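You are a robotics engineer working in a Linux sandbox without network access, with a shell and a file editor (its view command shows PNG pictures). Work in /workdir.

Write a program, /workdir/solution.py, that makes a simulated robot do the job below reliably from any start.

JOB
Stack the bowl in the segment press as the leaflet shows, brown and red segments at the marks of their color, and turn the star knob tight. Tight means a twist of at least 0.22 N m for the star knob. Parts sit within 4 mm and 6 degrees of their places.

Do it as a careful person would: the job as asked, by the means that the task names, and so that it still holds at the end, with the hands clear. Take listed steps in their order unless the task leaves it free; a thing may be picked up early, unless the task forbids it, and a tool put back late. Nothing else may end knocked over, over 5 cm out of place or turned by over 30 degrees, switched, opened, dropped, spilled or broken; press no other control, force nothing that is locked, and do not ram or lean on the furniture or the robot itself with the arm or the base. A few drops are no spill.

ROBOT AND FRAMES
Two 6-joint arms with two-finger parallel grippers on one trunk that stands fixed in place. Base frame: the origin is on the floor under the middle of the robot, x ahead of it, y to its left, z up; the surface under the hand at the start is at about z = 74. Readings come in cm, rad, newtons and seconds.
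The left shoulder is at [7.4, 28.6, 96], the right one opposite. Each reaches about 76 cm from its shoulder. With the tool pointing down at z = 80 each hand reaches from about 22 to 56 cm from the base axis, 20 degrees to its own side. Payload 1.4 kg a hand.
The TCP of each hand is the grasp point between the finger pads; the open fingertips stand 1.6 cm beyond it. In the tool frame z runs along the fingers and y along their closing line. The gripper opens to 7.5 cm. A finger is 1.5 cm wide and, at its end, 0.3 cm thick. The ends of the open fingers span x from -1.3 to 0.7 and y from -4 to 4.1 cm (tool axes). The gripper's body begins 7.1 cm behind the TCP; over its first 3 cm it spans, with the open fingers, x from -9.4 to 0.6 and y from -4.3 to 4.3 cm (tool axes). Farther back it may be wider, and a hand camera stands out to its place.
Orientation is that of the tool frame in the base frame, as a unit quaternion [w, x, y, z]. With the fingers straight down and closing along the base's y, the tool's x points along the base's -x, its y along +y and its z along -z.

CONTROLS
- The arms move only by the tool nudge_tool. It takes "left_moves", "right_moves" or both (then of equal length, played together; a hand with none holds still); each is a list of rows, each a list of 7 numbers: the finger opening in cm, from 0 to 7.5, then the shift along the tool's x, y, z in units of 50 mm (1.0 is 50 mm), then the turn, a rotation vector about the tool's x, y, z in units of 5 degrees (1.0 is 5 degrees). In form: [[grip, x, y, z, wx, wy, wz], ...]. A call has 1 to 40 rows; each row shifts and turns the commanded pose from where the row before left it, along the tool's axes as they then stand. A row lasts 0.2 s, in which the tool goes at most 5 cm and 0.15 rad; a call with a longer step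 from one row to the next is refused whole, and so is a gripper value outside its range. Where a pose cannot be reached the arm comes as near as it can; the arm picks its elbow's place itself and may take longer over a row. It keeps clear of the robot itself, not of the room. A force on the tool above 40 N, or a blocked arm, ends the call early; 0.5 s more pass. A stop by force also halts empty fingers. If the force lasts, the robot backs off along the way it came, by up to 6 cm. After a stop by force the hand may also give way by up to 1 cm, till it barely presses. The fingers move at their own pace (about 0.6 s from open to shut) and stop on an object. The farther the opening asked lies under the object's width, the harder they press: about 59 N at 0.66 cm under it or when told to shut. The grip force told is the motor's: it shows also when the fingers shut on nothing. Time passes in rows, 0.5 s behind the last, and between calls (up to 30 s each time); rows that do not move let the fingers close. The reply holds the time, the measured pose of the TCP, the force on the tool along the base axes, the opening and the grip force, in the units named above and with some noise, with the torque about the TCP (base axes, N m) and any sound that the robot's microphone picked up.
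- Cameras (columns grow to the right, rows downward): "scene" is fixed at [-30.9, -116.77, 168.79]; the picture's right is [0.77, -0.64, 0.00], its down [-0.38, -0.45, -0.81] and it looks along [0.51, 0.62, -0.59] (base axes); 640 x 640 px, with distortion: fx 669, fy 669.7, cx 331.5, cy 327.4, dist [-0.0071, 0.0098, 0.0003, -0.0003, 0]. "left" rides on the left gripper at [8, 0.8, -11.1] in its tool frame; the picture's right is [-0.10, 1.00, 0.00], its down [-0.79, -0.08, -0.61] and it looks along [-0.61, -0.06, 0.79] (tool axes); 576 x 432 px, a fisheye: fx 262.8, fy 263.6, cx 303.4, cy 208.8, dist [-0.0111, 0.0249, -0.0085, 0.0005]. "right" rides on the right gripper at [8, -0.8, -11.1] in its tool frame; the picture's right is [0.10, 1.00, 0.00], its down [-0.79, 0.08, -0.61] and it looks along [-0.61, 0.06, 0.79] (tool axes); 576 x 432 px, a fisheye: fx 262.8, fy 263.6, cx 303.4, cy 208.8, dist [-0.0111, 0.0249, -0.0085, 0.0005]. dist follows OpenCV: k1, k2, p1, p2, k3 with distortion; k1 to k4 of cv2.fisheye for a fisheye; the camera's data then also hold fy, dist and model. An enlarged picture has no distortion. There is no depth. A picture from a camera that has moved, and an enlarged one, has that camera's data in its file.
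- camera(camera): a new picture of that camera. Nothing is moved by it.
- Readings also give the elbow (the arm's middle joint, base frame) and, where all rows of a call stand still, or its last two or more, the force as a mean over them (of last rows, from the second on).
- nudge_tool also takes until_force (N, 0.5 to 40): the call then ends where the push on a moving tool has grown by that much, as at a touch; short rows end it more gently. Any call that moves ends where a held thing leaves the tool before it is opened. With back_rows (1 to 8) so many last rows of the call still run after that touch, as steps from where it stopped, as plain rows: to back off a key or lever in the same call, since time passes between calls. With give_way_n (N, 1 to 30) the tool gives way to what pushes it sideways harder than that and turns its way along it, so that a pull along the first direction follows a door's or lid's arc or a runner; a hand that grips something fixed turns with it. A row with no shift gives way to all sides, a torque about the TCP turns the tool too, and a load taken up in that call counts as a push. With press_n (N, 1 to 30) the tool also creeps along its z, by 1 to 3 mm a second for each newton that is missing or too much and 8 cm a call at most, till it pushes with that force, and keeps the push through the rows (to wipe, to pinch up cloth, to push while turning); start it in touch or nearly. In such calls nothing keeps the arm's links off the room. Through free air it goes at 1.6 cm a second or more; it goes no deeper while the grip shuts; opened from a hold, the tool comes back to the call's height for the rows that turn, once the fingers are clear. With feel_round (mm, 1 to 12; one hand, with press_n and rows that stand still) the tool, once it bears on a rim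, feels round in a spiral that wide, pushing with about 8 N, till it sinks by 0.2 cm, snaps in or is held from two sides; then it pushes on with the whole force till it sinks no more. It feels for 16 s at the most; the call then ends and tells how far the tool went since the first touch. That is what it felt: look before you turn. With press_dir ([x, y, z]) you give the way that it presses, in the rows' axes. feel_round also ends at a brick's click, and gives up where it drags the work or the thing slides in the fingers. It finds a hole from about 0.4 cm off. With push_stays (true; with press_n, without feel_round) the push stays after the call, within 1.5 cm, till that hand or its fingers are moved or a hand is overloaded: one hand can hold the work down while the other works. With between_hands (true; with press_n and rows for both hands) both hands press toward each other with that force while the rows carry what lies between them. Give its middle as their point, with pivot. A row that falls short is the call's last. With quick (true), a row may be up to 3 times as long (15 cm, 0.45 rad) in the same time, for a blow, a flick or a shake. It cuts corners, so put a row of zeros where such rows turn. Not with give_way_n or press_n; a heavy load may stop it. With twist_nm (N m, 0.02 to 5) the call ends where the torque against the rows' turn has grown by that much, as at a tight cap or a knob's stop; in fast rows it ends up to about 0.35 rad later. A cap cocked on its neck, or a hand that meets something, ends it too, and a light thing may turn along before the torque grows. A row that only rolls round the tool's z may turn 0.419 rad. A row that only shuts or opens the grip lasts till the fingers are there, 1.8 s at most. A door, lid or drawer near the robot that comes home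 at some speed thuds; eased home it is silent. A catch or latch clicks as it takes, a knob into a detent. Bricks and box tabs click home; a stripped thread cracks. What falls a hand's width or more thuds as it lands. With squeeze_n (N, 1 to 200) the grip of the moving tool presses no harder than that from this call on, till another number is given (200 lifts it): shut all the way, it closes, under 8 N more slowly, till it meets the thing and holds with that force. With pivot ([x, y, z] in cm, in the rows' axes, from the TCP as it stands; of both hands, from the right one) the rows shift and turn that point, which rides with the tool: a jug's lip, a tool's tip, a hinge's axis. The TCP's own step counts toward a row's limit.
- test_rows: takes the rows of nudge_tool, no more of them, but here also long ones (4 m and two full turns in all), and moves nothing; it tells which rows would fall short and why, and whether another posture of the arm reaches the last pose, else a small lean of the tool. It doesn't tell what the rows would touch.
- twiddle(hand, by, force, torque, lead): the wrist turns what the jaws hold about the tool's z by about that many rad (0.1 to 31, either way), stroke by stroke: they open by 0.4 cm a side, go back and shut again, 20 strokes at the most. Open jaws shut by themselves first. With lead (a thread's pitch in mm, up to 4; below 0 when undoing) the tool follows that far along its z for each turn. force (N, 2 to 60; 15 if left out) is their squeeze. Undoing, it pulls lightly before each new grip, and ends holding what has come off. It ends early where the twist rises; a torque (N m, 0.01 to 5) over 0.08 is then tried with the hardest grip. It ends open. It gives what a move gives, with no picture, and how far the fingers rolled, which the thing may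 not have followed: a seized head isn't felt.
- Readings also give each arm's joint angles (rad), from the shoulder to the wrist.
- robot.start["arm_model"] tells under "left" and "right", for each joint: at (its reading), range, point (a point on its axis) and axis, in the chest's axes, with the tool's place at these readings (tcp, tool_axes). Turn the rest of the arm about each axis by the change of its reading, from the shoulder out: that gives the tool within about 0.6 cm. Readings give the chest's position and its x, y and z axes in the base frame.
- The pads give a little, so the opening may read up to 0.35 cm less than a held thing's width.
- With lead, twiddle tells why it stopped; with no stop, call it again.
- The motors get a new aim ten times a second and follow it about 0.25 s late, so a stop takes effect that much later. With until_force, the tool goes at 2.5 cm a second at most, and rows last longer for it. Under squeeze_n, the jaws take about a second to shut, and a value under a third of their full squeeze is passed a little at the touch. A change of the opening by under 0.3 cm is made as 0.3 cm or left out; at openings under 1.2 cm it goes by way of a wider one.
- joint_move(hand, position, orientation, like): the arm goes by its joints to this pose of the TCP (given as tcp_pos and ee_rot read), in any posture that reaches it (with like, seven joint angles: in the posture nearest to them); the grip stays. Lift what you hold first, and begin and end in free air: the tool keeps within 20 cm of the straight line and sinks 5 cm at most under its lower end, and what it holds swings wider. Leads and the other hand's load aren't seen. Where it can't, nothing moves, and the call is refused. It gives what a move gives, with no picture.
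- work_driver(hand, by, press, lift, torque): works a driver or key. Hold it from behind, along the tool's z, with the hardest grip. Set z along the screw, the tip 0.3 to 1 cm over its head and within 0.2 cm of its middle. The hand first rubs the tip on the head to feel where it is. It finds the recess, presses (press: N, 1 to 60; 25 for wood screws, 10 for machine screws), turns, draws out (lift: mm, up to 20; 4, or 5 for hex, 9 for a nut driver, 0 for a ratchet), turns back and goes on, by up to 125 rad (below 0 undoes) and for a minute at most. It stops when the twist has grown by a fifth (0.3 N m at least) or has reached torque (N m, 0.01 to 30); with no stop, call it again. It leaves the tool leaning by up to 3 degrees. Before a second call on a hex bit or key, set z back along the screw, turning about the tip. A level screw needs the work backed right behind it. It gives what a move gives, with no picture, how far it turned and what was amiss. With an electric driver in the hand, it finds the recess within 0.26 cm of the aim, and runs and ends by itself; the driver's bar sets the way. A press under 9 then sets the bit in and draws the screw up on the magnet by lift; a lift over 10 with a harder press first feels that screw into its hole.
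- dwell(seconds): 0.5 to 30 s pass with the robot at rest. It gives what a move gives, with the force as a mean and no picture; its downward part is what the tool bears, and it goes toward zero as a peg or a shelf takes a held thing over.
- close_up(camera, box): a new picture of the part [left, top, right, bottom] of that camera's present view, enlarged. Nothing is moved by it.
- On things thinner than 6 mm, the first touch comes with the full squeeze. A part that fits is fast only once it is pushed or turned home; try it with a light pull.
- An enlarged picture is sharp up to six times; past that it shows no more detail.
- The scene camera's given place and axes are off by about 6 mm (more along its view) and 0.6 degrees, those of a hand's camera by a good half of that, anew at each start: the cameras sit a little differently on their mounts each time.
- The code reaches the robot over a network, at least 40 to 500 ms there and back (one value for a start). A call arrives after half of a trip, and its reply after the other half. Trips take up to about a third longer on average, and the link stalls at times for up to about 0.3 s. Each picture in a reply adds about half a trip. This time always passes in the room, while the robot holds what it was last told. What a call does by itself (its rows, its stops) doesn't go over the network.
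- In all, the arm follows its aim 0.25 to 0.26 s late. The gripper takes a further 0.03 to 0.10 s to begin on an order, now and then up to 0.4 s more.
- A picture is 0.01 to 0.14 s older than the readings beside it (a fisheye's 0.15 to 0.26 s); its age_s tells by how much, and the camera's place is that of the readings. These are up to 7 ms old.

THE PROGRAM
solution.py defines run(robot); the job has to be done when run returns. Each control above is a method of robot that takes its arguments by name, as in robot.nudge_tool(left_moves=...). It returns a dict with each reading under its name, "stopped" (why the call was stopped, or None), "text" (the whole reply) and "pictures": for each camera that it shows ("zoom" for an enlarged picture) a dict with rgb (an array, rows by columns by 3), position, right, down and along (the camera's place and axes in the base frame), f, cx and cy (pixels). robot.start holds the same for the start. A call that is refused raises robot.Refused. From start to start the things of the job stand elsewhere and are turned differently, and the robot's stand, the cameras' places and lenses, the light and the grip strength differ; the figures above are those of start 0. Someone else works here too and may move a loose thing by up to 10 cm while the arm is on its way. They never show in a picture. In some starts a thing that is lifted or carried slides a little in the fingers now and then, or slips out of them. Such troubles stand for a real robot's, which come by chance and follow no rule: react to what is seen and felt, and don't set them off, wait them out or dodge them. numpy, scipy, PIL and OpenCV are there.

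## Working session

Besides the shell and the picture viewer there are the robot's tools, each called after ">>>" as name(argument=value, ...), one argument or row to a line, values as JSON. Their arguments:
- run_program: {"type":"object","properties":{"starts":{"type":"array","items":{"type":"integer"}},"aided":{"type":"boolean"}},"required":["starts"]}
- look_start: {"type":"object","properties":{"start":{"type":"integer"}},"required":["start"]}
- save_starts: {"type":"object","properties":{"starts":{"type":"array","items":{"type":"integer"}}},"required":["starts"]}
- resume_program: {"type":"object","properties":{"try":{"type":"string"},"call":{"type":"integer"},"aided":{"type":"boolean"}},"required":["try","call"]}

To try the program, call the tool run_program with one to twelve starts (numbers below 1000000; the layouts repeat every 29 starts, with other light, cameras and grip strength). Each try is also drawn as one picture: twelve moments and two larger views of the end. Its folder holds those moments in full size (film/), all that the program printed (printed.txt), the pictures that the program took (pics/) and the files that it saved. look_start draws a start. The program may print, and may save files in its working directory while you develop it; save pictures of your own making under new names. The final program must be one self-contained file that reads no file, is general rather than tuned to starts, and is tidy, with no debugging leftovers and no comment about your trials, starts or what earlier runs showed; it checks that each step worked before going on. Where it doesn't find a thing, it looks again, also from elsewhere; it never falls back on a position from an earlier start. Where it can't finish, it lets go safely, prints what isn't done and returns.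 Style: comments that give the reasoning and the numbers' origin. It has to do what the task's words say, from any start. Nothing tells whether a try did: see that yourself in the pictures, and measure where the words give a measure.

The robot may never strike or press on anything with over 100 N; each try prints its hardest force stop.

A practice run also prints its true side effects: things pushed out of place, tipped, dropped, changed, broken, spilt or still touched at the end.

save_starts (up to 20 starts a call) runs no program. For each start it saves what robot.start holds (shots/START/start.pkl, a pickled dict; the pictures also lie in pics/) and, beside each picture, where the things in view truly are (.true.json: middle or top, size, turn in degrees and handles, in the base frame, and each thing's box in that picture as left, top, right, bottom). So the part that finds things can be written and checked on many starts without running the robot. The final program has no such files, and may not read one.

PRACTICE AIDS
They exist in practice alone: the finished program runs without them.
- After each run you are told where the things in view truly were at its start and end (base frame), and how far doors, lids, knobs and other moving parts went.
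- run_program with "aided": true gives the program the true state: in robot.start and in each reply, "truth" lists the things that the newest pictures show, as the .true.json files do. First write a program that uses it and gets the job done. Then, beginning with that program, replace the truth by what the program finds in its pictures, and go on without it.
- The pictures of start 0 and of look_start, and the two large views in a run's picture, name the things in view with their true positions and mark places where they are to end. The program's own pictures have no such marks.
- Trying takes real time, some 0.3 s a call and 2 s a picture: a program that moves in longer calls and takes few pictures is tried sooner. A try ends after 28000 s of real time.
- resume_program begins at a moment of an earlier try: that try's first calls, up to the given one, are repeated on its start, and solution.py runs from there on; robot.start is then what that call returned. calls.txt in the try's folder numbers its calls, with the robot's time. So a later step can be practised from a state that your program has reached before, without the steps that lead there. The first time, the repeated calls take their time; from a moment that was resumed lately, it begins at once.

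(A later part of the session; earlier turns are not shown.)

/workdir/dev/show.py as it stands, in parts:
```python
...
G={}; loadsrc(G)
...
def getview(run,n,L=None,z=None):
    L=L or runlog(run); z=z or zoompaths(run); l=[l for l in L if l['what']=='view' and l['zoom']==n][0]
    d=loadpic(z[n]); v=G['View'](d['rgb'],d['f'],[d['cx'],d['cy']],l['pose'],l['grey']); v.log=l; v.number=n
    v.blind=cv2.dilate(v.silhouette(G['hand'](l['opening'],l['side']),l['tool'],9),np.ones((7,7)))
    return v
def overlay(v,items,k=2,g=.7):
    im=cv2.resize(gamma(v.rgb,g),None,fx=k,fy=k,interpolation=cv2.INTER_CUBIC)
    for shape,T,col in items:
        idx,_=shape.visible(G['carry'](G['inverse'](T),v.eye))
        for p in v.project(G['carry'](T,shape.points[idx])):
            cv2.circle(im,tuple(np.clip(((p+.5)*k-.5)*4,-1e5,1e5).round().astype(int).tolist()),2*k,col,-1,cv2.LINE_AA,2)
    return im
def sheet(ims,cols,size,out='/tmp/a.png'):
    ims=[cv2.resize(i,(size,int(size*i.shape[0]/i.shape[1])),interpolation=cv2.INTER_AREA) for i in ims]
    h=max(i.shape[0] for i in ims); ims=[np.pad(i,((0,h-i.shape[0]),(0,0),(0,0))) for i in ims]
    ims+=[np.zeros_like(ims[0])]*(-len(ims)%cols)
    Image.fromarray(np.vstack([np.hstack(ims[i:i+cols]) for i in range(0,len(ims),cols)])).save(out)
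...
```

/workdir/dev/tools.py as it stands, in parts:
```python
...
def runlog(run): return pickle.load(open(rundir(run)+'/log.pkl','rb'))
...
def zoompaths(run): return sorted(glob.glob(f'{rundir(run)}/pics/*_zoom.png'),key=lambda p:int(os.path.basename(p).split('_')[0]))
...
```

```bash
cd /workdir/dev/src; cat 60_plan.py; cat ../hook.py
```

```text
# ---------------------------------------------------------------------------------------------
# Planning grips. A part may have to be put down on its way, to be turned over or to change hands.
# ---------------------------------------------------------------------------------------------
ANGLES = 72  # directions from which the fingers come, round the closing line
CARRY_COST = 10


class Seat:
    """A place in the press. A part arrives at the height arrival over it, and is last aimed at the height gate."""

    def __init__(self, kind, bottom, radius=0.0, angle=0.0, rim=ROD_TOP):
        self.kind, self.thing = kind, None
        self.pose = spin(Z * angle) @ shift([radius, 0, bottom + kind.half])
        self.gate = rim - bottom + 0.35
        self.play = 0.15 if kind in RINGS else 0.05
        self.arrival = HOVER if radius else ROD_TOP - bottom + 1.6


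@functools.lru_cache(maxsize=None)
def grips_of(kind, pinch):
    """The tool's poses in the part's frame by way round and angle, and whether only the pads touch it there."""
    point, closing = np.array(pinch.point), np.array(pinch.closing)
    first = unit(np.cross(closing, np.cross(-Z if abs(closing[2]) < 0.9 else X, closing)))
    grips, fair = np.zeros((2, ANGLES, 4, 4)), np.zeros((2, ANGLES), bool)
    for side, angle in np.ndindex(2, ANGLES):
        y, z = closing * (1 - 2 * side), turn(closing * angle * 2 * np.pi / ANGLES) @ first
        grips[side, angle] = grip = pose(np.array([np.cross(y, z), y, z]).T, point + (pinch.depth - TIP) * z)
        fair[side, angle] = all(apart((hand(pinch.width + wider, "left"), grip), (kind.solids, FIXED), 1) > 0.05
                                for wider in (0.3, 1.8))
    return grips, fair


def skewed(pinch):
    """Pinches that meet the faces 13 degrees askew. They hold well enough to bring a part to a better place."""
    closing = np.array(pinch.closing)
    across = np.cross(closing, Z if abs(closing[2]) < 0.9 else X)
    return [pinch._replace(closing=tuple(turn(13 * DEG * axis) @ closing), width=pinch.width + 0.4, cost=pinch.cost + 6)
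            for axis in (across, -across, np.cross(across, closing), np.cross(closing, across))]


def approach(kind, T, tool):
    """The shift from a grip to where the fingers are clear of the part: upward, but along the pads."""
    way = unit(Z - tool[2, 1] * tool[:3, 1])
    top = (carry(T, kind.shape.corners) @ way).max()
    return way * max(HOVER, top - carry(tool, Z * TIP) @ way + 2.0)


def posture_costs(arms, tools, lift, floor):
    """What speaks against each tool pose, for each arm: lean, and joints near their ends there or a lift higher."""
    costs = np.full((len(arms), *tools.shape[:-2]), np.inf, np.float32)
    extremes = np.array([[-0.47, 0, TIP], [0.62, 0, TIP], [-9.4, 0, -5.5], [9.8, 0, -11], [8.2, 0, -9.3]])
    lowest = (tools[..., 2, :3] @ extremes.T).min(-1) + tools[..., 2, 3]
    fair = (tools[..., 2, 2] < -np.cos(63 * DEG)) & (lowest > floor + 0.1)
    low = tools[fair]
    lean = np.arccos(np.minimum(-low[:, 2, 2], 1))
    for arm, cost in zip(arms, costs):
        if len(low) and np.linalg.norm(low[:, :2, 3] - arm.foot[:2], axis=1).min() < 74:
            leeway = arm.leeway(arm.joints_for(np.array([low, shift(Z * lift) @ low]))).min(0)
            strain = 2.5 * (lean / (30 * DEG)) ** 2 + 4 * np.maximum(1 - leeway / 0.25, 0)
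            cost[fair] = np.where(leeway > 0.06, strain, np.inf)
    return costs


class Plan:
    """The first carry on the cheapest way of a thing to one of some seats; its cost is infinite if there is none.

    Places are where it lies, the seats, and rests on free spots. Postures are costed for all of them at once; the
    slower test for collisions is made only along the way that seems best, until a way passes.
    effort 0 allows one carry only, 1 detours, 2 also skewed pinches and less room round the fingers.
    held is the plan by which the thing has been picked up already; with aside, it has to be put down first.
    """

    def __init__(self, room, thing, seats, effort, held=None, aside=False):
        self.room, self.thing, self.seats, self.effort, kind = room, thing, seats, effort, thing.kind
        self.obstacles, self.first = room.obstacles(thing), 1 + len(seats)
        self.pinches = kind.pinches + [other for pinch in kind.pinches for other in skewed(pinch)
                                       if effort == 2 and pinch.cost < 10]
        if held:
            self.pinches.append(held.pinch._replace(point=tuple(carry(held.grip, Z * (TIP - held.pinch.depth))),
                                                    closing=tuple(held.grip[:3, 1])))
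        grips, fair = map(np.array, zip(*(grips_of(kind, pinch) for pinch in self.pinches)))
        self.grips = kind.symmetries @ grips[:, :, :, None]
        stands = [shift(spot) @ T for spot in room.free_spots(thing, 18 - 5 * effort)
                  for T in orientations(kind, False, kind.stands)[::1 + (kind.folds == 1)]] if effort else []
        self.places = np.array([thing.pose] + [room.press @ seat.pose for seat in seats] + stands)
        lifts = [room.lift(thing)] + [seat.arrival for seat in seats] + [HOVER] * len(stands)
        costs = np.stack([posture_costs(room.arms, T @ self.grips, lift, BOARD if number else TABLE)
                          for number, (T, lift) in enumerate(zip(self.places, lifts))], 1)
        fair[-1] |= bool(held)
        costs += np.where(fair, np.array([pinch.cost / 2 for pinch in self.pinches])[:, None, None], np.inf)[..., None]
        for end in (thing.pose, room.press):  # short carries are better
            costs[:, self.first:].T[...] += 0.02 * np.linalg.norm((self.places - end)[self.first:, :2, 3], axis=1)[:, None]
        costs[:, 1:self.first, len(kind.pinches):len(self.pinches) - bool(held and not aside)] = np.inf
        tools = thing.pose @ self.grips
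        for T in thing.spurned:
            costs[:, 0, (np.abs(tools[..., :3, 1] @ T[:3, 1]) > 0.9) & (tools[..., :3, 2] @ T[:3, 2] > 0.9)] += 5
        if kind is KNOB:  # it is turned in the grip in which it arrives
            costs[:, 1:self.first, self.grips[..., 2, 2] > -0.995] = np.inf
        passed = set()
        if held:
            angle = int((grips[-1, 0, :, :3, 2] @ held.grip[:3, 2]).argmax())
            station = room.arms.index(held.arm), 0, len(self.pinches) - 1, 0, angle, 0
            costs[:, 0], costs[:, 1:self.first, -1, :, np.arange(ANGLES) != angle] = np.inf, np.inf
            costs[station] = 0
            passed.add(station)
        self.cost = np.inf
        self.choose(costs, passed)

    def choose(self, costs, passed):
        least = costs.min(-1)
        for _ in range(150):
            cost, stations = self.cheapest(least)
            stations = [(*station, int(costs[station].argmin())) for station in stations]
            doubtful = [station for station in stations if station not in passed]
            for arm, place, pinch, side, angle, symmetry in doubtful:
                # Neighbours of a grip that fails are likely to be tried next, so they are tested right away.
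                for step in sorted(range(-4, 5), key=abs):
                    station = arm, place, pinch, side, (angle + step) % ANGLES, symmetry
                    if station not in passed and costs[station] < np.inf:
                        if self.fits(station):
                            passed.add(station)
                            break
                        costs[station] = np.inf
                        least[station[:-1]] = costs[station[:-1]].min()
            if all(station in passed for station in stations):
                break
        if stations and all(station in passed for station in stations):
            pick, put = stations[:2]
            self.cost, self.arm, self.pinch = cost, self.room.arms[pick[0]], self.pinches[pick[2]]
            self.grip, self.seat = self.grips[pick[2:]], self.seat_at(put[1])
            self.tool = self.places[put[1]] @ self.grips[put[2:]]  # where the part is to be let go
            self.target = self.tool @ inverse(self.grip)

    def cheapest(self, least):
        """The least total cost, and the stations on that way: (arm, place, pinch, way round, angle)."""
        first, slack = self.first, self.thing.kind.slack * ANGLES // 360
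        tilts = np.arange(-slack, slack + 1)
        puts = least.copy()
        for tilt in tilts:
            np.minimum(puts[:, first:], np.roll(least[:, first:], -tilt, -1) + 0.4 * abs(int(tilt)), puts[:, first:])
        to_go = np.full(len(self.places), np.inf, np.float32)
        for _ in range(4 if len(self.places) > first else 1):
            to_go[0], to_go[1:first] = np.inf, 0
            onward = puts + to_go[:, None, None, None]
            totals = least + onward.min(1, keepdims=True)
            to_go = CARRY_COST + totals.min((0, 2, 3, 4))
        place, stations = 0, []
        while to_go[0] < np.inf and not 0 < place < first:
            arm, pinch, side, angle = map(int, np.unravel_index(totals[:, place].argmin(), totals[:, place].shape))
            stations.append((arm, place, pinch, side, angle))
            place = int(onward[arm, :, pinch, side, angle].argmin())
            if place >= first:
                angles = (angle + tilts) % ANGLES
                angle = int(angles[(least[arm, place, pinch, side, angles] + 0.4 * np.abs(tilts)).argmin()])
            stations.append((arm, place, pinch, side, angle))
        return float(to_go[0]), stations

    def seat_at(self, place):
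        return self.seats[place - 1] if 0 < place < self.first else None

    def fits(self, station):
        arm, place, pinch = station[:3]
        return self.is_clear(self.room.arms[arm], self.places[place], self.grips[station[2:]],
                             self.pinches[pinch].width, self.seat_at(place))

    def spare(self, seat=None):
        """How much wider than the part the fingers open, and how far they keep from other things."""
        return (0.7, 0.08) if seat or self.effort == 2 else (1.8, 0.27)

    def is_clear(self, arm, T, grip, width, seat=None):
        """Whether the open hand can come to a grip of the part at T, and leave it."""
        tool, (wider, margin) = T @ grip, self.spare(seat)
        away = Z * seat.arrival if seat else approach(self.thing.kind, T, tool)
        for share in np.linspace(0, 1, int(norm(away) / 2) + 1):
            q, need = arm.joints_for(shift(share * away) @ tool), margin + 0.02 * share * norm(away)
            if arm.leeway(q) < 0.04 or self.room.clearance(arm, q, width + wider, self.obstacles, 1, None, need) < need:
                return False
        return True
import pickle, time, traceback, os, io, sys
np.set_printoptions(suppress=True,linewidth=200,precision=1)
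LOG=[]; NZ=[0]; JOB=[None]; TRACE=open('trace.txt','w'); T0=time.process_time(); W0=time.time(); W=[W0]; CALLS=[0]; TRUTH=[None]
RESUME=globals().get('RESUME'); CAP=globals().get('CAP',4500)
def now(): return max(a.reply['t'] for a in JOB[0].arms) if JOB[0] else 0
def say(*a): print(f'{now():6.1f} z{NZ[0]-1}',*[np.round(x,2) if isinstance(x,float) else x for x in a],file=TRACE,flush=True)
def save_log(): pickle.dump(LOG,open('log.pkl','wb'))
def state(a): return dict(side=a.side,aim=a.aim.copy(),read=a.read.copy(),errors=a.errors.copy(),opening=a.opening,grip=a.grip,force=a.force,torque=a.reply[a.side+'_torque'],mount=a.mount.copy(),t=a.reply['t'],grey=a.grey.copy(),tool=a.tool,learnt=a.learnt.copy())
def wrapm(cls,name):
    def deco(f):
        old=getattr(cls,name); setattr(cls,name,lambda self,*a,**k:f(old,self,*a,**k))
    return deco
MM=[10,10,10,57,57,57]
class Spy:
    def __init__(self,robot): self.robot=robot; self.start=robot.start; self.Refused=robot.Refused
    def __getattr__(self,name):
        f=getattr(self.robot,name)
        def call(**k):
            if CALLS[1:]==[]: CALLS.append(0); r=f(**k); CALLS[0]+=1; W[0]=time.time(); return r
            if time.time()-W[0]>CAP: raise Stuck('dev: wall time')
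            CALLS[0]+=1; r=f(**k); t=r.get('text','')
            if 'truth' in r: TRUTH[0]=r['truth']
            extra=' '.join(l for l in t.split('\n') if not l.startswith(('left','right','chest','t:')))
            if r.get('stopped') or name in('twiddle','work_driver') or 'feel_round' in k or any(w in t for w in('short','cannot','sound','thud','reach','click')): say('   !!',name,[f'{k}: {r[k]}' for k in r if 'short' in k] or '',extra.replace('; the commanded pose is now the measured one','')[:500])
            return r
        return call
@wrapm(Arm,'play')
def _(old,self,rows,**o):
    before=state(self); out=old(self,rows,**o)
    LOG.append(dict(state(self),what='play',before=before,aims=np.array([r[0] for r in rows]),stopped=out,options=o,mode=MODE[0]))
    return out
MODE=[None]
@wrapm(Arm,'follow')
def _(old,self,path,*a,**k):
    MODE[0]=dict(free=k.get('free',True),goal=path[-1].copy(),start=self.joints,n=len(path)); out=old(self,path,*a,**k); MODE[0]=None; return out
@wrapm(Arm,'window')
def _(old,self,low,high):
    v=old(self,low,high); v.number=NZ[0]; NZ[0]+=1
    LOG.append(dict(state(self),what='view',zoom=v.number,pose=v.pose.copy(),low=low,high=high,truth=TRUTH[0],press=JOB[0] and JOB[0].room.press)); return v
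def notefit(what,view,kind,fit,**k):
    if fit.pose is not None: LOG.append(dict(what='fit',tag=what,zoom=view.number,kind=kind,pose=inverse(view.pose)@fit.pose,match=fit.match,score=fit.score,count=fit.count,**k))
@wrapm(Arm,'find_mount')
def _(old,self):
    m=self.mount.copy(); ok=old(self); say('mount',self.side,ok,gap(m,self.mount)*[10,10,10,1000,1000,1000]); return ok
@wrapm(Gauge,'update')
def _(old,self,arm,view,fit):
    e=gap(fit.pose,self.press); old(self,arm,view,fit); notefit('press',view,'press',fit)
    if fit.match<.55 or (JOB[0].room.ground is not None and norm(e[:3])>.6): say('   press',arm.side,fit.match,fit.count,e*MM)
@wrapm(Lookout,'see_press')
def _(old,self,*a):
    T=old(self,*a)
    if T is None: say('   PRESS NOT SEEN')
    return T
@wrapm(Lookout,'see_held')
def _(old,self,view,plan,doubt):
    g=plan.grip; fit=old(self,view,plan,doubt); notefit('held',view,plan.thing.kind.name,fit); loose=doubt==-1
    A,B=inverse(g),inverse(plan.grip); d=gap(A,B)*MM
    if loose or np.abs(d).max()>.8 or fit.match<.5: say('   held',fit.match,fit.count,d,'open',plan.arm.opening)
    return fit
@wrapm(Lookout,'refit')
def _(old,self,view,thing,careful):
    fit=old(self,view,thing,careful); notefit('rest',view,thing.kind.name,fit); d=gap(thing.pose,thing.kind.like(fit.pose,thing.pose))*MM
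    if careful or fit.score<.6 or np.abs(d).max()>15: say('   refit','TARGET' if careful else '',thing.kind.name,thing.pose[:3,3],fit.score,d)
    return fit
@wrapm(Lookout,'hunt')
def _(old,self,thing,*a):
    say('HUNT',thing.kind.name,None if thing.pose is None else thing.pose[:3,3],*a); old(self,thing,*a); say('  ->',thing.lost or thing.pose[:3,3])
def tilt_of(T): return round(float(np.degrees(np.arccos(min(1,abs(T[2,2]))))))
@wrapm(Lookout,'prepare')
def _(old,self):
    JOB[0]=self
    if RESUME: return load_state(self)
    old(self); say('press',self.room.press[:3,3],yaw_of(self.room.press)/DEG,'board',self.room.ground.pose[:2,3],self.room.ground.half)
    say('map',' '.join(f"{t.kind.name[0]}{t.kind.name.split()[-1][0]}"+('LOST' if t.lost else f"{t.pose[:2,3].round().astype(int)}t{tilt_of(t.pose)}") for t in self.room.things))
KINDS={k.name:k for k in STOCK}
def dump_state(job):
    room=job.room; seats=[s for step in job.steps for s in step]
    arms=[{k:(v if k!='reply' else {n:x for n,x in v.items() if n!='pictures'}) for k,v in a.__dict__.items() if k not in('robot','chain','errors','lens','load','other')} for a in job.arms]
    things=[dict(t.__dict__,kind=t.kind.name,at=[i for i,s in enumerate(seats) if s.thing is t]) for t in room.things]
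    g=room.ground
    pickle.dump(dict(arms=arms,things=things,press=room.press,gauge=(job.gauge.state,job.gauge.covariance),ground=dict(pose=g.pose,half=g.half,corners=g.corners,field=g.field.corners,solids=g.solids.corners)),open(f'state_{CALLS[0]}.pkl','wb'))
def load_state(job):
    d=pickle.loads(RESUME['state']) if isinstance(RESUME,dict) else RESUME; room=job.room; seats=[s for step in job.steps for s in step]
    for a,s in zip(job.arms,d['arms']): a.__dict__.update(s)
    job.gauge.state[:]=d['gauge'][0]; job.gauge.covariance=d['gauge'][1]; room.press=d['press']
    room.ground=g=Ground.__new__(Ground); g.__dict__.update(d['ground']); g.field=Solids(g.field); g.solids=Solids(g.solids)
    for s in d['things']:
        t=Thing(KINDS[s['kind']],None); t.__dict__.update({k:v for k,v in s.items() if k not in('kind','at')}); room.things.append(t)
        for i in s['at']: seats[i].thing=t
def lean(T): return round(float(np.degrees(np.arccos(min(1,-T[2,2])))))
def tell(p): return f'{p.arm.side} -> '+(f'seat {yaw_of(p.seat.pose)/DEG:.0f}' if p.seat else f'{p.target[:2,3]} t{tilt_of(p.target)}')+f' effort {p.effort} lean {lean(p.tool)}'
@wrapm(Job,'choose')
def _(old,self,seats):
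    if max(t.failures for t in self.room.things)>4.5: raise Stuck('dev: too many failures')
    save_log(); dump_state(self); c=CALLS[0]; p=old(self,seats); t=p.thing
    say(f'PLAN [call {c}] {t.kind.name} {t.pose[:3,3]} t{tilt_of(t.pose)} lean {lean(t.pose@p.grip)} pinch {p.pinches.index(p.pinch)} {tell(p)} cost {p.cost:.0f} cpu {time.process_time()-T0:.0f} wall {time.time()-W0:.0f}'); return p
@wrapm(Job,'replan')
def _(old,self,plan,aside):
    say('REPLAN',aside); ok=old(self,plan,aside); say('  ->',ok and tell(plan)); return ok
@wrapm(Job,'set_aside')
def _(old,self,plan): say('SET ASIDE'); old(self,plan)
@wrapm(Lookout,'review')
def _(old,self,t): say('REVIEW',t.kind.name); old(self,t)
@wrapm(Gauge,'level')
def _(old,self,arm,view,fit,h):
    z=fit.pose[2,3]; old(self,arm,view,fit,h)
    if abs(z-h)>.2: say('   level',arm.side,(z-h)*10,(fit.pose[2,3]-h)*10)
@wrapm(Job,'pick')
def _(old,self,plan):
    ok=old(self,plan)
    if not ok: say('PICK FAILED',plan.arm.opening)
    return ok
@wrapm(Job,'inspect')
def _(old,self,*a):
    try: return old(self,*a)
    except Slipped: say('SLIPPED',a[0].arm.opening,a[0].arm.tool[:3,3]); raise
@wrapm(Room,'route')
def _(old,self,arm,goal,*a):
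    w=old(self,arm,goal,*a)
    if not w[1]: say('   NO ROUTE' if w[0] is None else '   narrow',arm.side,arm.tool[:3,3],arm.tool_at(goal)[:3,3])
    return w
_run=run
def run(robot):
    spy=Spy(robot)
    if RESUME: spy.start=pickle.loads(RESUME['start']); CALLS[0]=RESUME['call']
    pickle.dump({k:v for k,v in spy.start.items()},open('start.pkl','wb'))
    try: _run(spy)
    except Exception: say(traceback.format_exc()); print(traceback.format_exc()[-400:])
    save_log(); say('END cpu',time.process_time()-T0,'wall',time.time()-W0)
```

```bash
cd /workdir/dev/src; cat 80_job.py
```

```text
# ---------------------------------------------------------------------------------------------
# The job: carrying the parts to their seats in the leaflet's order, and turning the knob.
# ---------------------------------------------------------------------------------------------
SQUEEZE = 50  # N; at half of that, a segment that touches a rim turns between the pads
ROLL = 1.85  # the wrist rolls by 2.06 either way
KNOB_GRIP = pose(DOWN, 1.45 * Z)  # the fingertips reach to the underside of the lobes


def leaflet():
    """The seats, step by step. Heights add up from the parts' own; a ring meets the spider's step at its rim.

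    The knob's seat is where it stands on the start of the thread.
    """
    pockets = [Seat(kind, FLOOR, 6.69, angle, DIVIDER_TOP)
               for kind, angle in zip([PADAUK, MAPLE, WALNUT, MAPLE] * 3, POCKETS)]
    rings = [[Seat(kind, 4.8 + 1.9 * level, rim=5.75 + 1.93 * level)] for level, kind in enumerate(RINGS)]
    return [pockets[::2], pockets[1::2], [Seat(SPIDER, 3.3, angle=60 * DEG)], *rings,
            [Seat(DISC, 10.6)], [Seat(WASHER, 13.6)], [Seat(KNOB, 15.6)]]


class Slipped(Exception):
    """The part has left the fingers."""


class Job(Lookout):
    def __init__(self, robot):
        super().__init__(robot)
        self.steps, self.tight = leaflet(), False

    def open_seats(self):
        """The empty seats of the first step that is not done."""
        return next(filter(None, ([seat for seat in step if seat.thing is None] for step in self.steps)), [])

    def work(self):
        for _ in range(100):  # 19 parts, some of which are carried twice or need a second attempt
            if self.open_seats():
                self.carry(self.choose(self.open_seats()))
            elif self.tighten(self.steps[-1][0]):
                return
        raise Stuck("too many attempts failed")

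    def finish(self):
        """Put down what is still held, and take the hands away."""
        for arm in self.arms:
            if arm.load:
                self.set_aside(arm.load)
        for arm in self.arms:
            self.travel(arm, self.overhead(arm, 55 * DEG))

    def undone(self):
        missing = collections.Counter(seat.kind.name for step in self.steps for seat in step if seat.thing is None)
        return [f"{count} x {name} not in the press" for name, count in missing.items()] + \
            ["the star knob is not tight"] * (not self.tight)

    # ----- Choosing and taking a part -----

    def choose(self, seats):
        """The cheapest carry that serves these seats. If there is none, the parts are looked at anew."""
        room = self.room
        wanted = [t for t in room.things if t.seat is None and any(seat.kind is t.kind for seat in seats)]
        for attempt in range(4):
            for thing in room.things:
                if attempt and thing in wanted and not thing.lost:
                    self.review(thing)
                if thing.lost and (thing in wanted or thing.pose is not None) and (attempt or not thing.hunted):
                    self.hunt(thing, attempt > 1)
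                    thing.hunted = thing.lost
            plan = self.best_plan([thing for thing in wanted if not thing.lost], seats)
            if plan:
                return plan
        raise Stuck(f"no way was found to bring a {wanted[0].kind.name} to the press")

    def best_plan(self, things, seats):
        """A part that lies loose on the press goes first; parts that have given trouble go last."""
        def distance(thing):
            return norm((thing.pose - self.room.press)[:2, 3])

        things, plans = [thing for thing in things if distance(thing) < 9.5] or things, []
        for effort in range(3):
            for thing in sorted(things, key=lambda thing: distance(thing) + 20 * thing.failures):
                plans.append(Plan(self.room, thing, self.seats_for(thing, seats), effort))
                if effort and plans[-1].cost < np.inf:
                    break
            best = min(plans, key=lambda plan: plan.cost + 3 * plan.thing.failures, default=None)
            if best and best.cost < (np.inf if effort else 1.7 * CARRY_COST):
                return best
        return None

    def seats_for(self, thing, seats):
        loose = [t.body for t in self.room.things if t.seat is None and not t.lost and t is not thing]
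        return [seat for seat in seats if seat.kind is thing.kind
                and all(apart((seat.kind.solids, self.room.press @ seat.pose), body, 0.1) > -0.1 for body in loose)]

    def carry(self, plan):
        arm, thing = plan.arm, plan.thing
        try:
            if self.pick(plan):
                self.deliver(plan)
        except Slipped:
            thing.pose, thing.lost, arm.load = arm.tool @ inverse(plan.grip), True, None
            arm.set_grip(plan.pinch.width + plan.spare(plan.seat)[0])
            arm.glide(shift(Z * 2) @ arm.tool)

    def pick(self, plan):
        """Take the thing as planned and lift it. Returns whether the fingers closed on it."""
        arm, thing, kind, width = plan.arm, plan.thing, plan.thing.kind, plan.pinch.width
        thing.failures += 1
        thing.spurned.append(thing.pose @ plan.grip)
        arm.grip = width + plan.spare()[0]
        for _ in range(3):
            expected = thing.pose @ plan.grip
            if not self.travel(arm, arm.joints_for(shift(approach(kind, thing.pose, expected)) @ expected)):
                return False
            self.observe(arm, arm.look_round(), thing)
            plan.obstacles, tool = self.room.obstacles(thing), thing.pose @ plan.grip
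            miss = gap(expected, tool)
            if thing.lost or norm(miss[3:]) > 0.3 or not plan.is_clear(arm, thing.pose, plan.grip, width):
                thing.failures -= 0.7
                thing.spurned.pop()
                return False
            if norm(miss[:3]) < 1.2:
                break
        away, lift = approach(kind, thing.pose, tool), self.room.lift(thing)
        stopped = arm.glide(shift(2.5 * unit(away)) @ tool, still=0, free=False) or arm.glide(shift(0.25 * Z) @ tool)
        if not stopped:
            arm.settle(tool, 0.12)
            grip = inverse(thing.pose) @ arm.tool
            # Closing centres the part.
            plan.grip = grip @ shift(Y * carry(inverse(grip) @ plan.grip, Z * TIP)[1])
            arm.set_grip(0.0, squeeze_n=SQUEEZE)
        if stopped or not self.holds(plan):
            arm.set_grip(width + plan.spare()[0])
            arm.glide(shift(away) @ arm.tool)
            return False
        arm.load = plan
        arm.glide(shift(Z * lift) @ arm.tool, free=lift == HOVER)
        return True

    def holds(self, plan):
        return max(plan.pinch.width - 0.9, 0.2) < plan.arm.opening < plan.pinch.width + 0.7

    def inspect(self, plan, doubt):
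        """Make sure that the part is still held, and see how. Returns the picture."""
        if plan.arm.interrupted:
            plan.arm.set_grip(0.0)
        if not self.holds(plan):
            raise Slipped
        view = plan.arm.look_round()
        self.see_held(view, plan, doubt)
        return view

    # ----- Carrying it, and putting it down on the board -----

    def deliver(self, plan):
        """Bring the held part to where it is to go. If the grip will not do for that, plan anew with it."""
        arm, aside = plan.arm, False
        for _ in range(6):
            self.inspect(plan, -1)
            tool = self.release_pose(plan)
            if aside or not plan.is_clear(arm, tool @ inverse(plan.grip), plan.grip, plan.pinch.width, plan.seat):
                if not self.replan(plan, aside):
                    break
                tool = self.release_pose(plan)
            above = shift(Z * (plan.seat.arrival if plan.seat else HOVER)) @ tool
            q = arm.joints_for(above)
            arrived = self.travel(arm, q if arm.leeway(q) > 0.03 else arm.nearest(above, arm.joints))
            if arrived and (self.insert(plan) if plan.seat else self.lay_down(plan)):
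                return
            aside = not arm.interrupted
        self.set_aside(plan)

    def release_pose(self, plan):
        """The tool's pose for letting go, with the grip as it truly is."""
        kind = plan.thing.kind
        if plan.seat:
            return kind.like(self.room.press @ plan.seat.pose, plan.tool @ inverse(plan.grip)) @ plan.grip
        T = plan.target
        return shift(Z * (BOARD + kind.drop(T) - T[2, 3])) @ kind.like(T, plan.tool @ inverse(plan.grip)) @ plan.grip

    def replan(self, plan, aside):
        seats = self.seats_for(plan.thing, self.open_seats())
        for effort in range(3):
            other = Plan(self.room, plan.thing, seats, effort, plan, aside)
            if other.cost < np.inf:
                plan.seat, plan.tool, plan.target, plan.effort = other.seat, other.tool, other.target, effort
                return True
        return False

    def let_go(self, plan, away):
        """Open as widely as there is room for, since the hand sways by some mm as it starts to rise, and leave."""
        arm, bodies = plan.arm, self.room.bodies()

        def closeness(opening):
            return sum(np.exp(-4 * apart((hand(opening, arm.side), arm.tool), body, 1.5)) for body in bodies)

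        arm.load = None
        arm.set_grip(min(np.minimum(plan.pinch.width + np.array([0.7, 1.3, 1.9, 2.5]), 7.5), key=closeness))
        arm.glide(shift(away) @ arm.tool, free=False)

    def lay_down(self, plan):
        arm, thing, kind = plan.arm, plan.thing, plan.thing.kind
        self.observe(arm, self.inspect(plan, 0.05), held=thing)
        arm.glide(shift(Z * (BOARD + kind.drop(thing.pose) - thing.pose[2, 3])) @ arm.tool, 0.25, free=False)
        T = arm.tool @ inverse(plan.grip)
        R = turn_onto(T[:3, :3] @ kind.nearest_rest(T)[0], -Z) @ T[:3, :3]
        T = pose(R, [*T[:2, 3], BOARD + kind.drop(R)])
        self.let_go(plan, approach(kind, T, arm.tool))
        thing.pose, thing.failures, thing.spurned = T, min(thing.failures, 0.5), []
        self.observe(arm, arm.look_round(), thing)
        return True

    def set_aside(self, plan):
        """Put the part on a free spot, tilted as it is; failing that, on whatever is under it."""
        arm, thing, kind = plan.arm, plan.thing, plan.thing.kind
        T, plan.obstacles = arm.tool @ inverse(plan.grip), self.room.obstacles(thing)
        for spot, yaw in itertools.product(self.room.free_spots(thing), wrap(POCKETS)):
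            tool = pose(turn(Z * yaw) @ T[:3, :3], spot + Z * kind.drop(T)) @ plan.grip
            if plan.is_clear(arm, tool @ inverse(plan.grip), plan.grip, plan.pinch.width) and \
                    self.travel(arm, arm.joints_for(shift(Z * HOVER) @ tool)):
                break
        T = arm.tool @ inverse(plan.grip)
        arm.glide(shift(Z * (BOARD + kind.drop(T) - T[2, 3])) @ arm.tool, 0.2, free=False, until_force=20)
        self.let_go(plan, Z * HOVER)
        thing.lost = True

    # ----- Putting it into the press -----

    def sight(self, plan, doubt=0.2):
        """From one picture: the grip, and the pose that the part is to have in its seat."""
        arm, thing = plan.arm, plan.thing
        press = self.see_press(arm, self.inspect(plan, doubt), thing)
        thing.pose = arm.tool @ inverse(plan.grip)
        return thing.kind.like((self.room.press if press is None else press) @ plan.seat.pose, thing.pose)

    def steer(self, plan, goal, **options):
        """A small move of the held part toward a pose, judged at the middle of its underside."""
        point = carry(plan.arm.tool @ inverse(plan.grip), -Z * plan.thing.kind.half)
        return plan.arm.correct(goal @ plan.grip, point=point, **options)

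    def miss(self, plan, goal):
        """The step that would bring the middle of the held part's underside to where a pose has it."""
        below = shift(-Z * plan.thing.kind.half)
        return gap(plan.arm.tool @ inverse(plan.grip) @ below, goal @ below)

    def height(self, plan, target):
        return (inverse(target) @ plan.arm.tool @ inverse(plan.grip))[2, 3]

    def line_up(self, plan, target, offset):
        """Come down to the gate in short steps, so that most joints keep their way while errors are taken out."""
        up = plan.seat.gate
        plan.arm.glide(shift(Z * (up + 1.0) + offset) @ target @ plan.grip)
        for height in (0.6, 0.25, 0, 0, 0, 0, None):
            target = self.sight(plan)
            miss = self.miss(plan, shift(offset) @ target @ shift(Z * up))
            say("gate", miss * MM)
            if height is None or norm(miss[:2]) < plan.seat.play and norm(miss[3:]) < 0.03 and miss[2] > -0.45:
                break
            if not self.steer(plan, shift(offset) @ target @ shift(Z * (up + height))) and not height:
                break
        return target

    def enter(self, plan, target, offset):
        """Go down past the rim. Returns the seat's pose as seen anew, and whether the part went in.

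        The arm presses with 15 N for each cm that it is held back, so it is led by half a cm at the most. Where
        the part stands on the rim, it is led sideways too, further each time, until friction lets it slide in.
        """
        end, stalls = max(plan.seat.gate - 1.3, 0), 0
        while stalls < 4 and self.height(plan, target) > end + 0.12:
            before, lead = self.height(plan, target), 0.25 if stalls else 0.5
            goal = shift(offset) @ target @ shift(Z * max(before - lead, end - 0.08))
            self.steer(plan, goal, pace=0.12, free=False)
            say("  step", self.miss(plan, target @ shift(Z * end)) * MM, plan.arm.force)
            if self.height(plan, target) > before - 0.1:
                stalls, target = stalls + 1, self.sight(plan)
                miss = self.miss(plan, target)
                offset = offset + 1.3 * miss[:3] * [1, 1, 0]
                offset *= min(1, 0.4 / max(norm(offset), 1e-6))
                say("  stall", miss * MM, offset * 10)
                if norm(miss[3:]) > 0.1 or -miss[2] < end + 0.25:
                    break
            else:
                offset = 0.5 * offset
        target = self.sight(plan)
        say("down", self.miss(plan, target @ shift(Z * end)) * MM)
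        return target, self.height(plan, target) < end + (0.45 if end else 0.25)

    def insert(self, plan):
        """Put the held part into its seat and let go. Returns False if it is still held, over the seat."""
        arm, thing, kind, seat = plan.arm, plan.thing, plan.thing.kind, plan.seat
        for attempt in range(5):
            if kind is KNOB:  # once it is on the thread, turning it back would turn the press
                self.wind(arm, plan.grip, seat.pose[2, 3] + seat.arrival, 30 * DEG - ROLL, 1)
            offset = polar(0.08 * (attempt > 1), 2.1 * attempt)
            target = self.line_up(plan, self.sight(plan, 0.03 - 0.1 * attempt), offset)
            target, entered = self.enter(plan, target, offset)
            if entered and (kind is not KNOB or self.start_thread(plan)):
                break
            arm.glide(shift(Z * (seat.arrival - self.height(plan, target))) @ arm.tool)
        else:
            return False
        if kind is KNOB:
            self.let_go(plan, 0 * Z)
            thing.seat, seat.thing = inverse(self.room.press) @ thing.pose, thing
            return True
        while self.height(plan, target) > 0.15:
            before = self.height(plan, target)
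            arm.glide(shift(Z * (0.5 if before > 1 else -0.08)) @ target @ plan.grip, 0.2, free=False)
            if self.height(plan, target) > before - 0.15:
                break
        if seat.gate > 1.3:
            target = self.sight(plan)
            say("seat", gap(thing.pose, target) * MM, arm.force)
        self.let_go(plan, Z * max(HOVER, approach(kind, target, arm.tool)[2]))
        thing.pose = target
        self.confirm(arm, thing, seat)
        return True

    def confirm(self, arm, thing, seat):
        """Count a part as seated if a picture shows it well within the 4 mm and 6 degrees allowed."""
        point, share = thing.pose[:3, 3], 0.8 if thing.failures < 2 else 0.92
        for _ in itertools.chain([None], self.visit(arm, point, 20, 3)):
            view = arm.look_round()
            fit, miss = self.sits(arm, view, thing, seat)
            say("LEFT", thing.kind.name, miss * MM, fit.match, fit.count)
            notefit("left", view, thing.kind.name, fit)
            if fit.match > 0.5 and norm(miss[:3]) < share * 0.4 and norm(miss[3:]) < share * 6 * DEG:
                thing.seat, seat.thing = thing.kind.like(seat.pose, inverse(self.room.press) @ fit.pose), thing
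                return
        thing.lost = True

    # ----- The star knob -----

    def roll(self, arm):
        """How far the hand is rolled clockwise from the way in which its arm points at the press."""
        return wrap(np.arctan2(*(self.room.press[:3, 3] - arm.foot)[1::-1]) - yaw_of(arm.tool[:3, :3] @ DOWN))

    def wind(self, arm, grip, height, roll, pace, **options):
        """Take the hand round the rod to that roll, as if it held the knob with its middle at that height."""
        yaw, angle = yaw_of(arm.tool @ inverse(grip)), roll - self.roll(arm)
        place = self.room.press[:3, 3] + Z * height
        return arm.trace([pose(turn(Z * (yaw - part)), place) @ grip
                          for part in np.linspace(0, angle, int(abs(angle) / 0.15) + 2)[1:]], pace, **options)

    def start_thread(self, plan):
        """Turn the held knob forward under a light push. Returns whether it is then seen or felt to be on the rod."""
        arm = plan.arm
        self.wind(arm, plan.grip, plan.seat.pose[2, 3] - 0.15, ROLL, 0.6, free=False, twist_nm=0.2)
        miss = self.miss(plan, self.sight(plan))
        say("thread", miss * MM)
        if norm(miss[:2]) < 0.17 and miss[2] > -0.15:
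            return True
        before = arm.tool
        arm.glide(shift(Z * 0.8) @ before, 0.15, free=False)  # a pull of 12 N at the most
        say("pull", gap(before, arm.tool) * MM)
        return arm.tool[2, 3] < before[2, 3] + 0.4

    def tighten(self, seat):
        """Run the knob down in light, quick strokes, and tighten it in a firm, slow one. Returns whether it is tight.

        Stops on torque leave out the joints' friction, so one at 0.35 N m is safely over the 0.22 asked for.
        """
        thing, press = seat.thing, self.room.press
        arm = min(self.arms, key=lambda arm: norm(arm.foot - press[:3, 3]))
        height, snug = seat.pose[2, 3] - 0.4, False  # half way down the thread's free length
        tool = pose(turn(Z * np.arctan2(*(press[:3, 3] - arm.foot)[1::-1])), press[:3, 3] + Z * height) @ KNOB_GRIP
        arm.set_grip(6.2)
        if norm((arm.tool - tool)[:3, 3]) > 1.5:
            if not self.travel(arm, arm.nearest(shift(Z * 3.5) @ tool, self.overhead(arm, 0))) or arm.glide(tool):
                return False
        for _ in range(24):
            self.wind(arm, KNOB_GRIP, height, -0.8 if snug else -ROLL, 1)
            seen = self.see_knob(arm, thing)
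            if snug and seen:  # two lobes on each pad, so that closing does not turn it
                askew = wrap(yaw_of(arm.tool) - yaw_of(thing.pose), 60 * DEG)
                self.wind(arm, KNOB_GRIP, height, self.roll(arm) + askew, 0.5)
            self.wind(arm, KNOB_GRIP, height, self.roll(arm), 0.3)
            arm.set_grip(0.0, squeeze_n=40 if snug else 12)
            if not 3.8 < arm.opening < 5.2:
                thing.lost, thing.seat, seat.thing = True, None, None
            elif snug:
                stopped = self.wind(arm, KNOB_GRIP, height - 0.1, self.roll(arm) + 0.45, 0.09, free=False, twist_nm=0.35)
                self.tight, snug = "torque" in (stopped or ""), False
            else:
                snug = bool(self.wind(arm, KNOB_GRIP, height - 0.1, ROLL, 0.7, free=False, twist_nm=0.15))
            say("stroke", thing.seat is not None and thing.seat[:3, 3] * 10, seen, snug, self.tight, arm.opening)
            arm.set_grip(6.2)
            if self.tight or thing.lost:
                break
        arm.glide(shift(Z * 3.5) @ arm.tool, free=False)
        if self.tight and self.see_knob(arm, thing) and thing.seat[2, 3] > height:
            self.tight = False
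            raise Stuck("the star knob has jammed before it reached the washer")
        say("knob at", thing.seat is not None and thing.seat[:3, 3] * 10)
        return self.tight


def run(robot):
    job = Job(robot)
    try:
        try:
            job.prepare()
            job.work()
        finally:
            job.finish()
    except (Stuck, robot.Refused) as reason:
        print("Stopped:", reason)
    for item in job.undone():
        print("Not done:", item)
```

```bash
cd /workdir/dev; cat offline.py show.py; ls ../runs/020_start42 ../runs/020_start42/pics | head -60; for s in 35 37 39 41 43 45 47 48 49 50; do echo == $s; grep -v mount ../runs/020_start$s/trace.txt | cut -c1-520; done
```

```text
"""job,L=world('13_9',call): a Job with the state saved at (or before) that call; getview(run,n) for its pictures"""
from show import *
globals().update(G)
class Fake:
    Refused=Exception
    def __init__(s,start): s.start=start
def say(*a): pass
G['say']=say; G['MM']=[10,10,10,57,57,57]; G['notefit']=lambda *a,**k:None
def states(run): return sorted(int(os.path.basename(p)[6:-4]) for p in glob.glob(rundir(run)+'/state_*.pkl'))
def world(run,call=10**9):
    c=max(s for s in states(run) if s<=call); d=pickle.load(open(f'{rundir(run)}/state_{c}.pkl','rb'))
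    job=Job(Fake(pickle.load(open(rundir(run)+'/start.pkl','rb')))); room=job.room; seats=[s for step in job.steps for s in step]
    for a,s in zip(job.arms,d['arms']): a.__dict__.update(s)
    job.gauge.state[:]=d['gauge'][0]; job.gauge.covariance=d['gauge'][1]; room.press=d['press']
    room.ground=g=Ground.__new__(Ground); g.__dict__.update(d['ground']); g.field=Solids(g.field); g.solids=Solids(g.solids)
    for s in d['things']:
        t=Thing(KINDS[s['kind']],None); t.__dict__.update({k:v for k,v in s.items() if k not in('kind','at')}); room.things.append(t)
        for i in s['at']:
            if len(seats)>i and seats[i].kind is t.kind: seats[i].thing=t
    return job
def tilt_of(T): return round(float(np.degrees(np.arccos(min(1,abs(T[2,2]))))))
def closeup(v,kind,T,label,r=None):
    s=v.towards(T[:3,3],r or 1.6*kind.radius,100/(r or 1.6*kind.radius)); im=overlay(s,[(kind.shape,T,(0,255,0))],1,.7); cv2.putText(im,label,(3,14),0,.45,(255,255,0),1); return im
"""python3 show.py RUN cols size [raw] [crop=x0,y0,x1,y1] z1 z2 .. -> /tmp/a.png with the logged fits drawn"""
import sys; sys.path.insert(0,'/workdir/dev')
from tools import *
G={}; loadsrc(G)
KINDS={k.name:k for k in G['STOCK']}
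def getview(run,n,L=None,z=None):
    L=L or runlog(run); z=z or zoompaths(run); l=[l for l in L if l['what']=='view' and l['zoom']==n][0]
    d=loadpic(z[n]); v=G['View'](d['rgb'],d['f'],[d['cx'],d['cy']],l['pose'],l['grey']); v.log=l; v.number=n
    v.blind=cv2.dilate(v.silhouette(G['hand'](l['opening'],l['side']),l['tool'],9),np.ones((7,7)))
    return v
def overlay(v,items,k=2,g=.7):
    im=cv2.resize(gamma(v.rgb,g),None,fx=k,fy=k,interpolation=cv2.INTER_CUBIC)
    for shape,T,col in items:
        idx,_=shape.visible(G['carry'](G['inverse'](T),v.eye))
        for p in v.project(G['carry'](T,shape.points[idx])):
            cv2.circle(im,tuple(np.clip(((p+.5)*k-.5)*4,-1e5,1e5).round().astype(int).tolist()),2*k,col,-1,cv2.LINE_AA,2)
    return im
def sheet(ims,cols,size,out='/tmp/a.png'):
    ims=[cv2.resize(i,(size,int(size*i.shape[0]/i.shape[1])),interpolation=cv2.INTER_AREA) for i in ims]
    h=max(i.shape[0] for i in ims); ims=[np.pad(i,((0,h-i.shape[0]),(0,0),(0,0))) for i in ims]
    ims+=[np.zeros_like(ims[0])]*(-len(ims)%cols)
    Image.fromarray(np.vstack([np.hstack(ims[i:i+cols]) for i in range(0,len(ims),cols)])).save(out)
if __name__=='__main__':
    run,cols,size=sys.argv[1],int(sys.argv[2]),int(sys.argv[3]); L=runlog(run); z=zoompaths(run); ims=[]; raw=False; crop=None
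    for a in sys.argv[4:]:
        if a in('raw','fit'): raw=a=='raw'; continue
        if a.startswith('crop='): crop=[int(x) for x in a[5:].split(',')] if a[5:] else None; continue
        n=int(a); v=getview(run,n,L,z)
        items=[] if raw else [((G['PRESS'] if f['kind']=='press' else KINDS[f['kind']].shape),v.pose@f['pose'],{'press':(0,255,255),'held':(255,0,255)}.get(f['tag'],(0,255,0))) for f in L if f['what']=='fit' and f['zoom']==n and f['pose'] is not None]
        k=2 if not crop else 3
        im=overlay(v,items,k)
        if crop: im=np.ascontiguousarray(im[crop[1]*k:crop[3]*k,crop[0]*k:crop[2]*k])
        cv2.putText(im,a,(8,40),0,1.3,(255,255,0),3); ims.append(im)
    sheet(ims,cols,size)
../runs/020_start42:
calls.txt
film
film.png
log.pkl
pics
printed.txt
solution.py
start.pkl
trace.txt

../runs/020_start42/pics:
000_left.json
000_left.png
000_right.json
000_right.png
000_scene.json
000_scene.png
007_zoom.json
007_zoom.png
010_zoom.json
010_zoom.png
011_zoom.json
011_zoom.png
013_zoom.json
013_zoom.png
014_zoom.json
014_zoom.png
017_zoom.json
017_zoom.png
018_zoom.json
018_zoom.png
023_zoom.json
023_zoom.png
026_zoom.json
026_zoom.png
027_zoom.json
027_zoom.png
029_zoom.json
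029_zoom.png
030_zoom.json
030_zoom.png
033_zoom.json
033_zoom.png
034_zoom.json
034_zoom.png
036_zoom.json
036_zoom.png
039_zoom.json
039_zoom.png
042_zoom.json
042_zoom.png
045_zoom.json
045_zoom.png
048_zoom.json
048_zoom.png
051_zoom.json
051_zoom.png
054_zoom.json
054_zoom.png
== 35
  88.7 z21 press [ 37.5 -20.2  75.5] 90.31 board [ 47.5 -20. ] [20.1 43.5]
  88.7 z21 map wr[ 36 -40]t0 mr[ 49 -64]t11 pr[ 68 -57]t16 ss[51 13]t0 bd[ 58 -10]t1 ms[30  3]t1 ms[37  2]t1 ms[43  2]t1 ms[24 -5]t90 ms[45 -3]t1 ms[35 -6]t1 ws[35 10]t0 ws[30  9]t0 ws[43  9]t1 ps[27 15]t0 ps[37 22]t0 ps[42 16]t0 sk[ 31 -60]t0 ww[ 31 -53]t1
  88.7 z21 END cpu 30.54 wall 197.08
== 37
  87.8 z21 press [ 47.9 -20.2  75.5] 89.68 board [ 57.4 -20.3] [19.9 43.2]
  87.8 z21 map wr[ 46 -40]t0 mr[ 54 -62]t1 pr[ 71 -59]t0 ss[ 74 -20]t0 bd[ 65 -42]t0 ms[47  2]t0 ms[41  2]t0 ms[53  2]t0 ms[46 -5]t0 ms[53 -5]t1 ms[43 -7]t1 ws[45 10]t0 ws[41  9]t0 ws[53  8]t0 ps[47 17]t0 ps[53 18]t0 ps[39 26]t90 sk[ 41 -60]t0 ww[ 41 -52]t1
  87.8 z21 END cpu 27.36 wall 181.47
== 39
  85.3 z21 press [ 39.1 -19.8  75.5] 90.12 board [ 48.9 -19.9] [20.2 43.6]
  85.3 z21 map wr[ 38 -40]t0 mr[ 45 -56]t1 pr[ 68 -61]t13 ss[59  0]t0 bd[ 55 -28]t1 ms[45 -4]t1 ms[32 -4]t0 ms[38 -4]t1 ms[44  2]t1 ms[26  1]t90 ms[38  2]t1 ws[32  9]t0 ws[38  9]t0 ws[44  7]t1 ps[38 17]t1 ps[37 26]t90 ps[50 26]t90 sk[ 34 -62]t0 ww[ 33 -53]t1
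  85.3 z21 END cpu 36.61 wall 212.95
== 41
  94.1 z21 press [ 33.1 -18.4  75.5] 89.46 board [ 42.9 -18.5] [20.  43.7]
  94.1 z21 map wr[ 31 -38]t1 mr[ 39 -60]t0 pr[ 59 -60]t1 ss[50  3]t0 bd[ 50 -43]t1 ms[27 -4]t1 ms[33  2]t0 ms[38  4]t0 ms[32 -3]t1 ms[27  5]t0 ms[39 -3]t1 ws[38 10]t0 ws[26 11]t0 ws[32 11]t0 ps[38 22]t0 ps[29 24]t0 ps[32 17]t0 sk[ 24 -60]t0 ww[ 25 -54]t0
  94.1 z21 END cpu 37.27 wall 219.22
== 43
 101.8 z21 press [ 33.  -24.9  75.5] 89.42 board [ 42.7 -25.1] [20.4 43.7]
 101.8 z21 map wr[ 31 -45]t1 mr[ 39 -61]t1 pr[ 59 -60]t0 ss[54 -3]t0 bd[ 54 -20]t1 ms[37 -1]t0 ms[32 -3]t1 ms[26 -2]t1 ms[32 -9]t1 ms[ 20 -10]t90 ms[38 -9]t1 ws[26  4]t0 ws[37  8]t0 ws[32  4]t0 ps[29 16]t0 ps[32 11]t0 ps[37 14]t0 sk[ 27 -65]t0 ww[ 27 -58]t1
 101.8 z21 END cpu 35.93 wall 191.66
== 45
  88.3 z21 press [ 37.8 -19.9  75.5] 89.96 board [ 47.7 -19.6] [20.1 43.5]
  88.3 z21 map wr[ 29 -40]t0 mr[ 44 -55]t0 pr[ 64 -56]t0 ss[55  4]t0 bd[ 60 -41]t1 ms[25  5]t90 ms[29 -6]t1 ms[43 -3]t1 ms[36  3]t0 ms[37 -5]t1 ms[41  2]t1 ws[29 10]t0 ws[43  9]t1 ws[36 14]t1 ps[34 23]t0 ps[43 21]t0 ps[24 17]t90 sk[ 30 -60]t0 ww[ 31 -53]t0
  88.3 z21 END cpu 43.35 wall 224.8
== 47
  92.2 z21 press [ 42.9 -19.8  75.5] 90.07 board [ 52.8 -18.5] [20. 42.]
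  92.2 z21 map wr[ 41 -40]t0 mr[ 47 -64]t11 pr[ 61 -57]t0 ss[60 15]t0 bd[ 61 -37]t0 ms[30  6]t90 ms[36 -5]t0 ms[42 -5]t0 ms[42  2]t1 ms[48 -5]t1 ms[48  1]t1 ws[36  8]t1 ws[42  9]t1 ws[47  8]t1 ps[38 23]t0 ps[44 20]t1 ps[50 26]t90 sk[ 35 -63]t75 ww[ 35 -53]t1
  92.2 z21 END cpu 35.3 wall 202.31
== 48
  97.0 z21 press [36.6 29.4 75.5] 90.98 board [46.4 29.7] [20.1 43.7]
  97.0 z21 map wr[39  7]t1 mr[ 42 -14]t1 pr[ 64 -13]t13 ss[56 49]t0 bd[62  7]t0 ms[34 54]t1 ms[29 45]t0 ms[35 45]t1 ms[42 52]t1 ms[42 45]t1 ms[29 52]t1 ws[44 59]t0 ws[29 60]t1 ws[35 59]t1 ps[35 66]t1 ps[37 77]t89 ps[29 66]t1 sk[ 26 -13]t0 ww[28 -2]t0
  97.0 z21 END cpu 41.69 wall 214.9
== 49
  90.7 z21 press [ 37.1 -22.8  75.5] 96.72 board [ 45.2 -24. ] [20.1 43.3]
  90.7 z21 map wr[ 35 -44]t1 mr[ 42 -60]t0 pr[ 58 -64]t0 ss[53  3]t0 bd[ 62 -44]t0 ms[34 -2]t1 ms[28 -9]t1 ms[29 -3]t1 ms[34 -9]t1 ms[40 -2]t1 ms[40 -9]t1 ws[34  5]t0 ws[28  4]t0 ws[41  3]t0 ps[30 17]t0 ps[41 19]t3 ps[35 10]t0 sk[ 30 -64]t0 ww[ 27 -57]t1
  90.7 z21 END cpu 28.1 wall 178.87
== 50
  95.4 z21 press [ 35.7 -20.   75.5] 89.93 board [ 48.5 -19.8] [20.3 43.8]
  95.4 z21 map wr[ 37 -40]t0 mr[ 44 -62]t0 pr[ 64 -57]t1 ss[ 60 -10]t0 bd[ 62 -41]t1 ms[39  4]t0 ms[43  2]t0 ms[31 -5]t0 ms[37 -7]t1 ms[44 -5]t1 ms[32  3]t0 ws[31  9]t0 ws[44  9]t0 ws[39 10]t0 ps[34 21]t0 ps[25 17]t90 ps[45 21]t0 skLOST ww[ 27 -53]t41
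  95.4 z21 END cpu 28.53 wall 197.94
```

```bash
cd /workdir/dev; python3 - <<'E'
from show import *
for run in ('20_42','20_51'):
    L=runlog(run); z=zoompaths(run)
    print(run,len(z),[ (l['zoom'],l['side']) for l in L if l['what']=='view'])
    print([l['press'][:3,3] for l in L if l['what']=='view' and l['press'] is not None][:1])
ims=[]
for run,ns in (('20_42',[14,15,16,17,18,19,20]),('20_51',[14,15,16])):
    L=runlog(run); z=zoompaths(run)
    for n in ns:
        v=getview(run,n,L,z); im=overlay(v,[(G['PRESS'],v.log['press'],(0,255,255))] if v.log['press'] is not None else [],1); cv2.putText(im,f'{run} {n}',(8,40),0,1.3,(255,255,0),3); ims.append(im)
sheet(ims,5,360)
E
```

```text
20_42 21 [(0, 'left'), (1, 'left'), (2, 'left'), (3, 'left'), (4, 'left'), (5, 'left'), (6, 'left'), (7, 'right'), (8, 'right'), (9, 'right'), (10, 'right'), (11, 'right'), (12, 'right'), (13, 'right'), (14, 'right'), (15, 'right'), (16, 'right'), (17, 'right'), (18, 'right'), (19, 'right'), (20, 'right')]
[array([ 41.5, -33. ,  75.5])]
20_51 17 [(0, 'left'), (1, 'left'), (2, 'left'), (3, 'left'), (4, 'left'), (5, 'left'), (6, 'left'), (7, 'right'), (8, 'right'), (9, 'right'), (10, 'right'), (11, 'right'), (12, 'right'), (13, 'right'), (14, 'left'), (15, 'left'), (16, 'left')]
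[array([22. , 29. , 75.5])]
```

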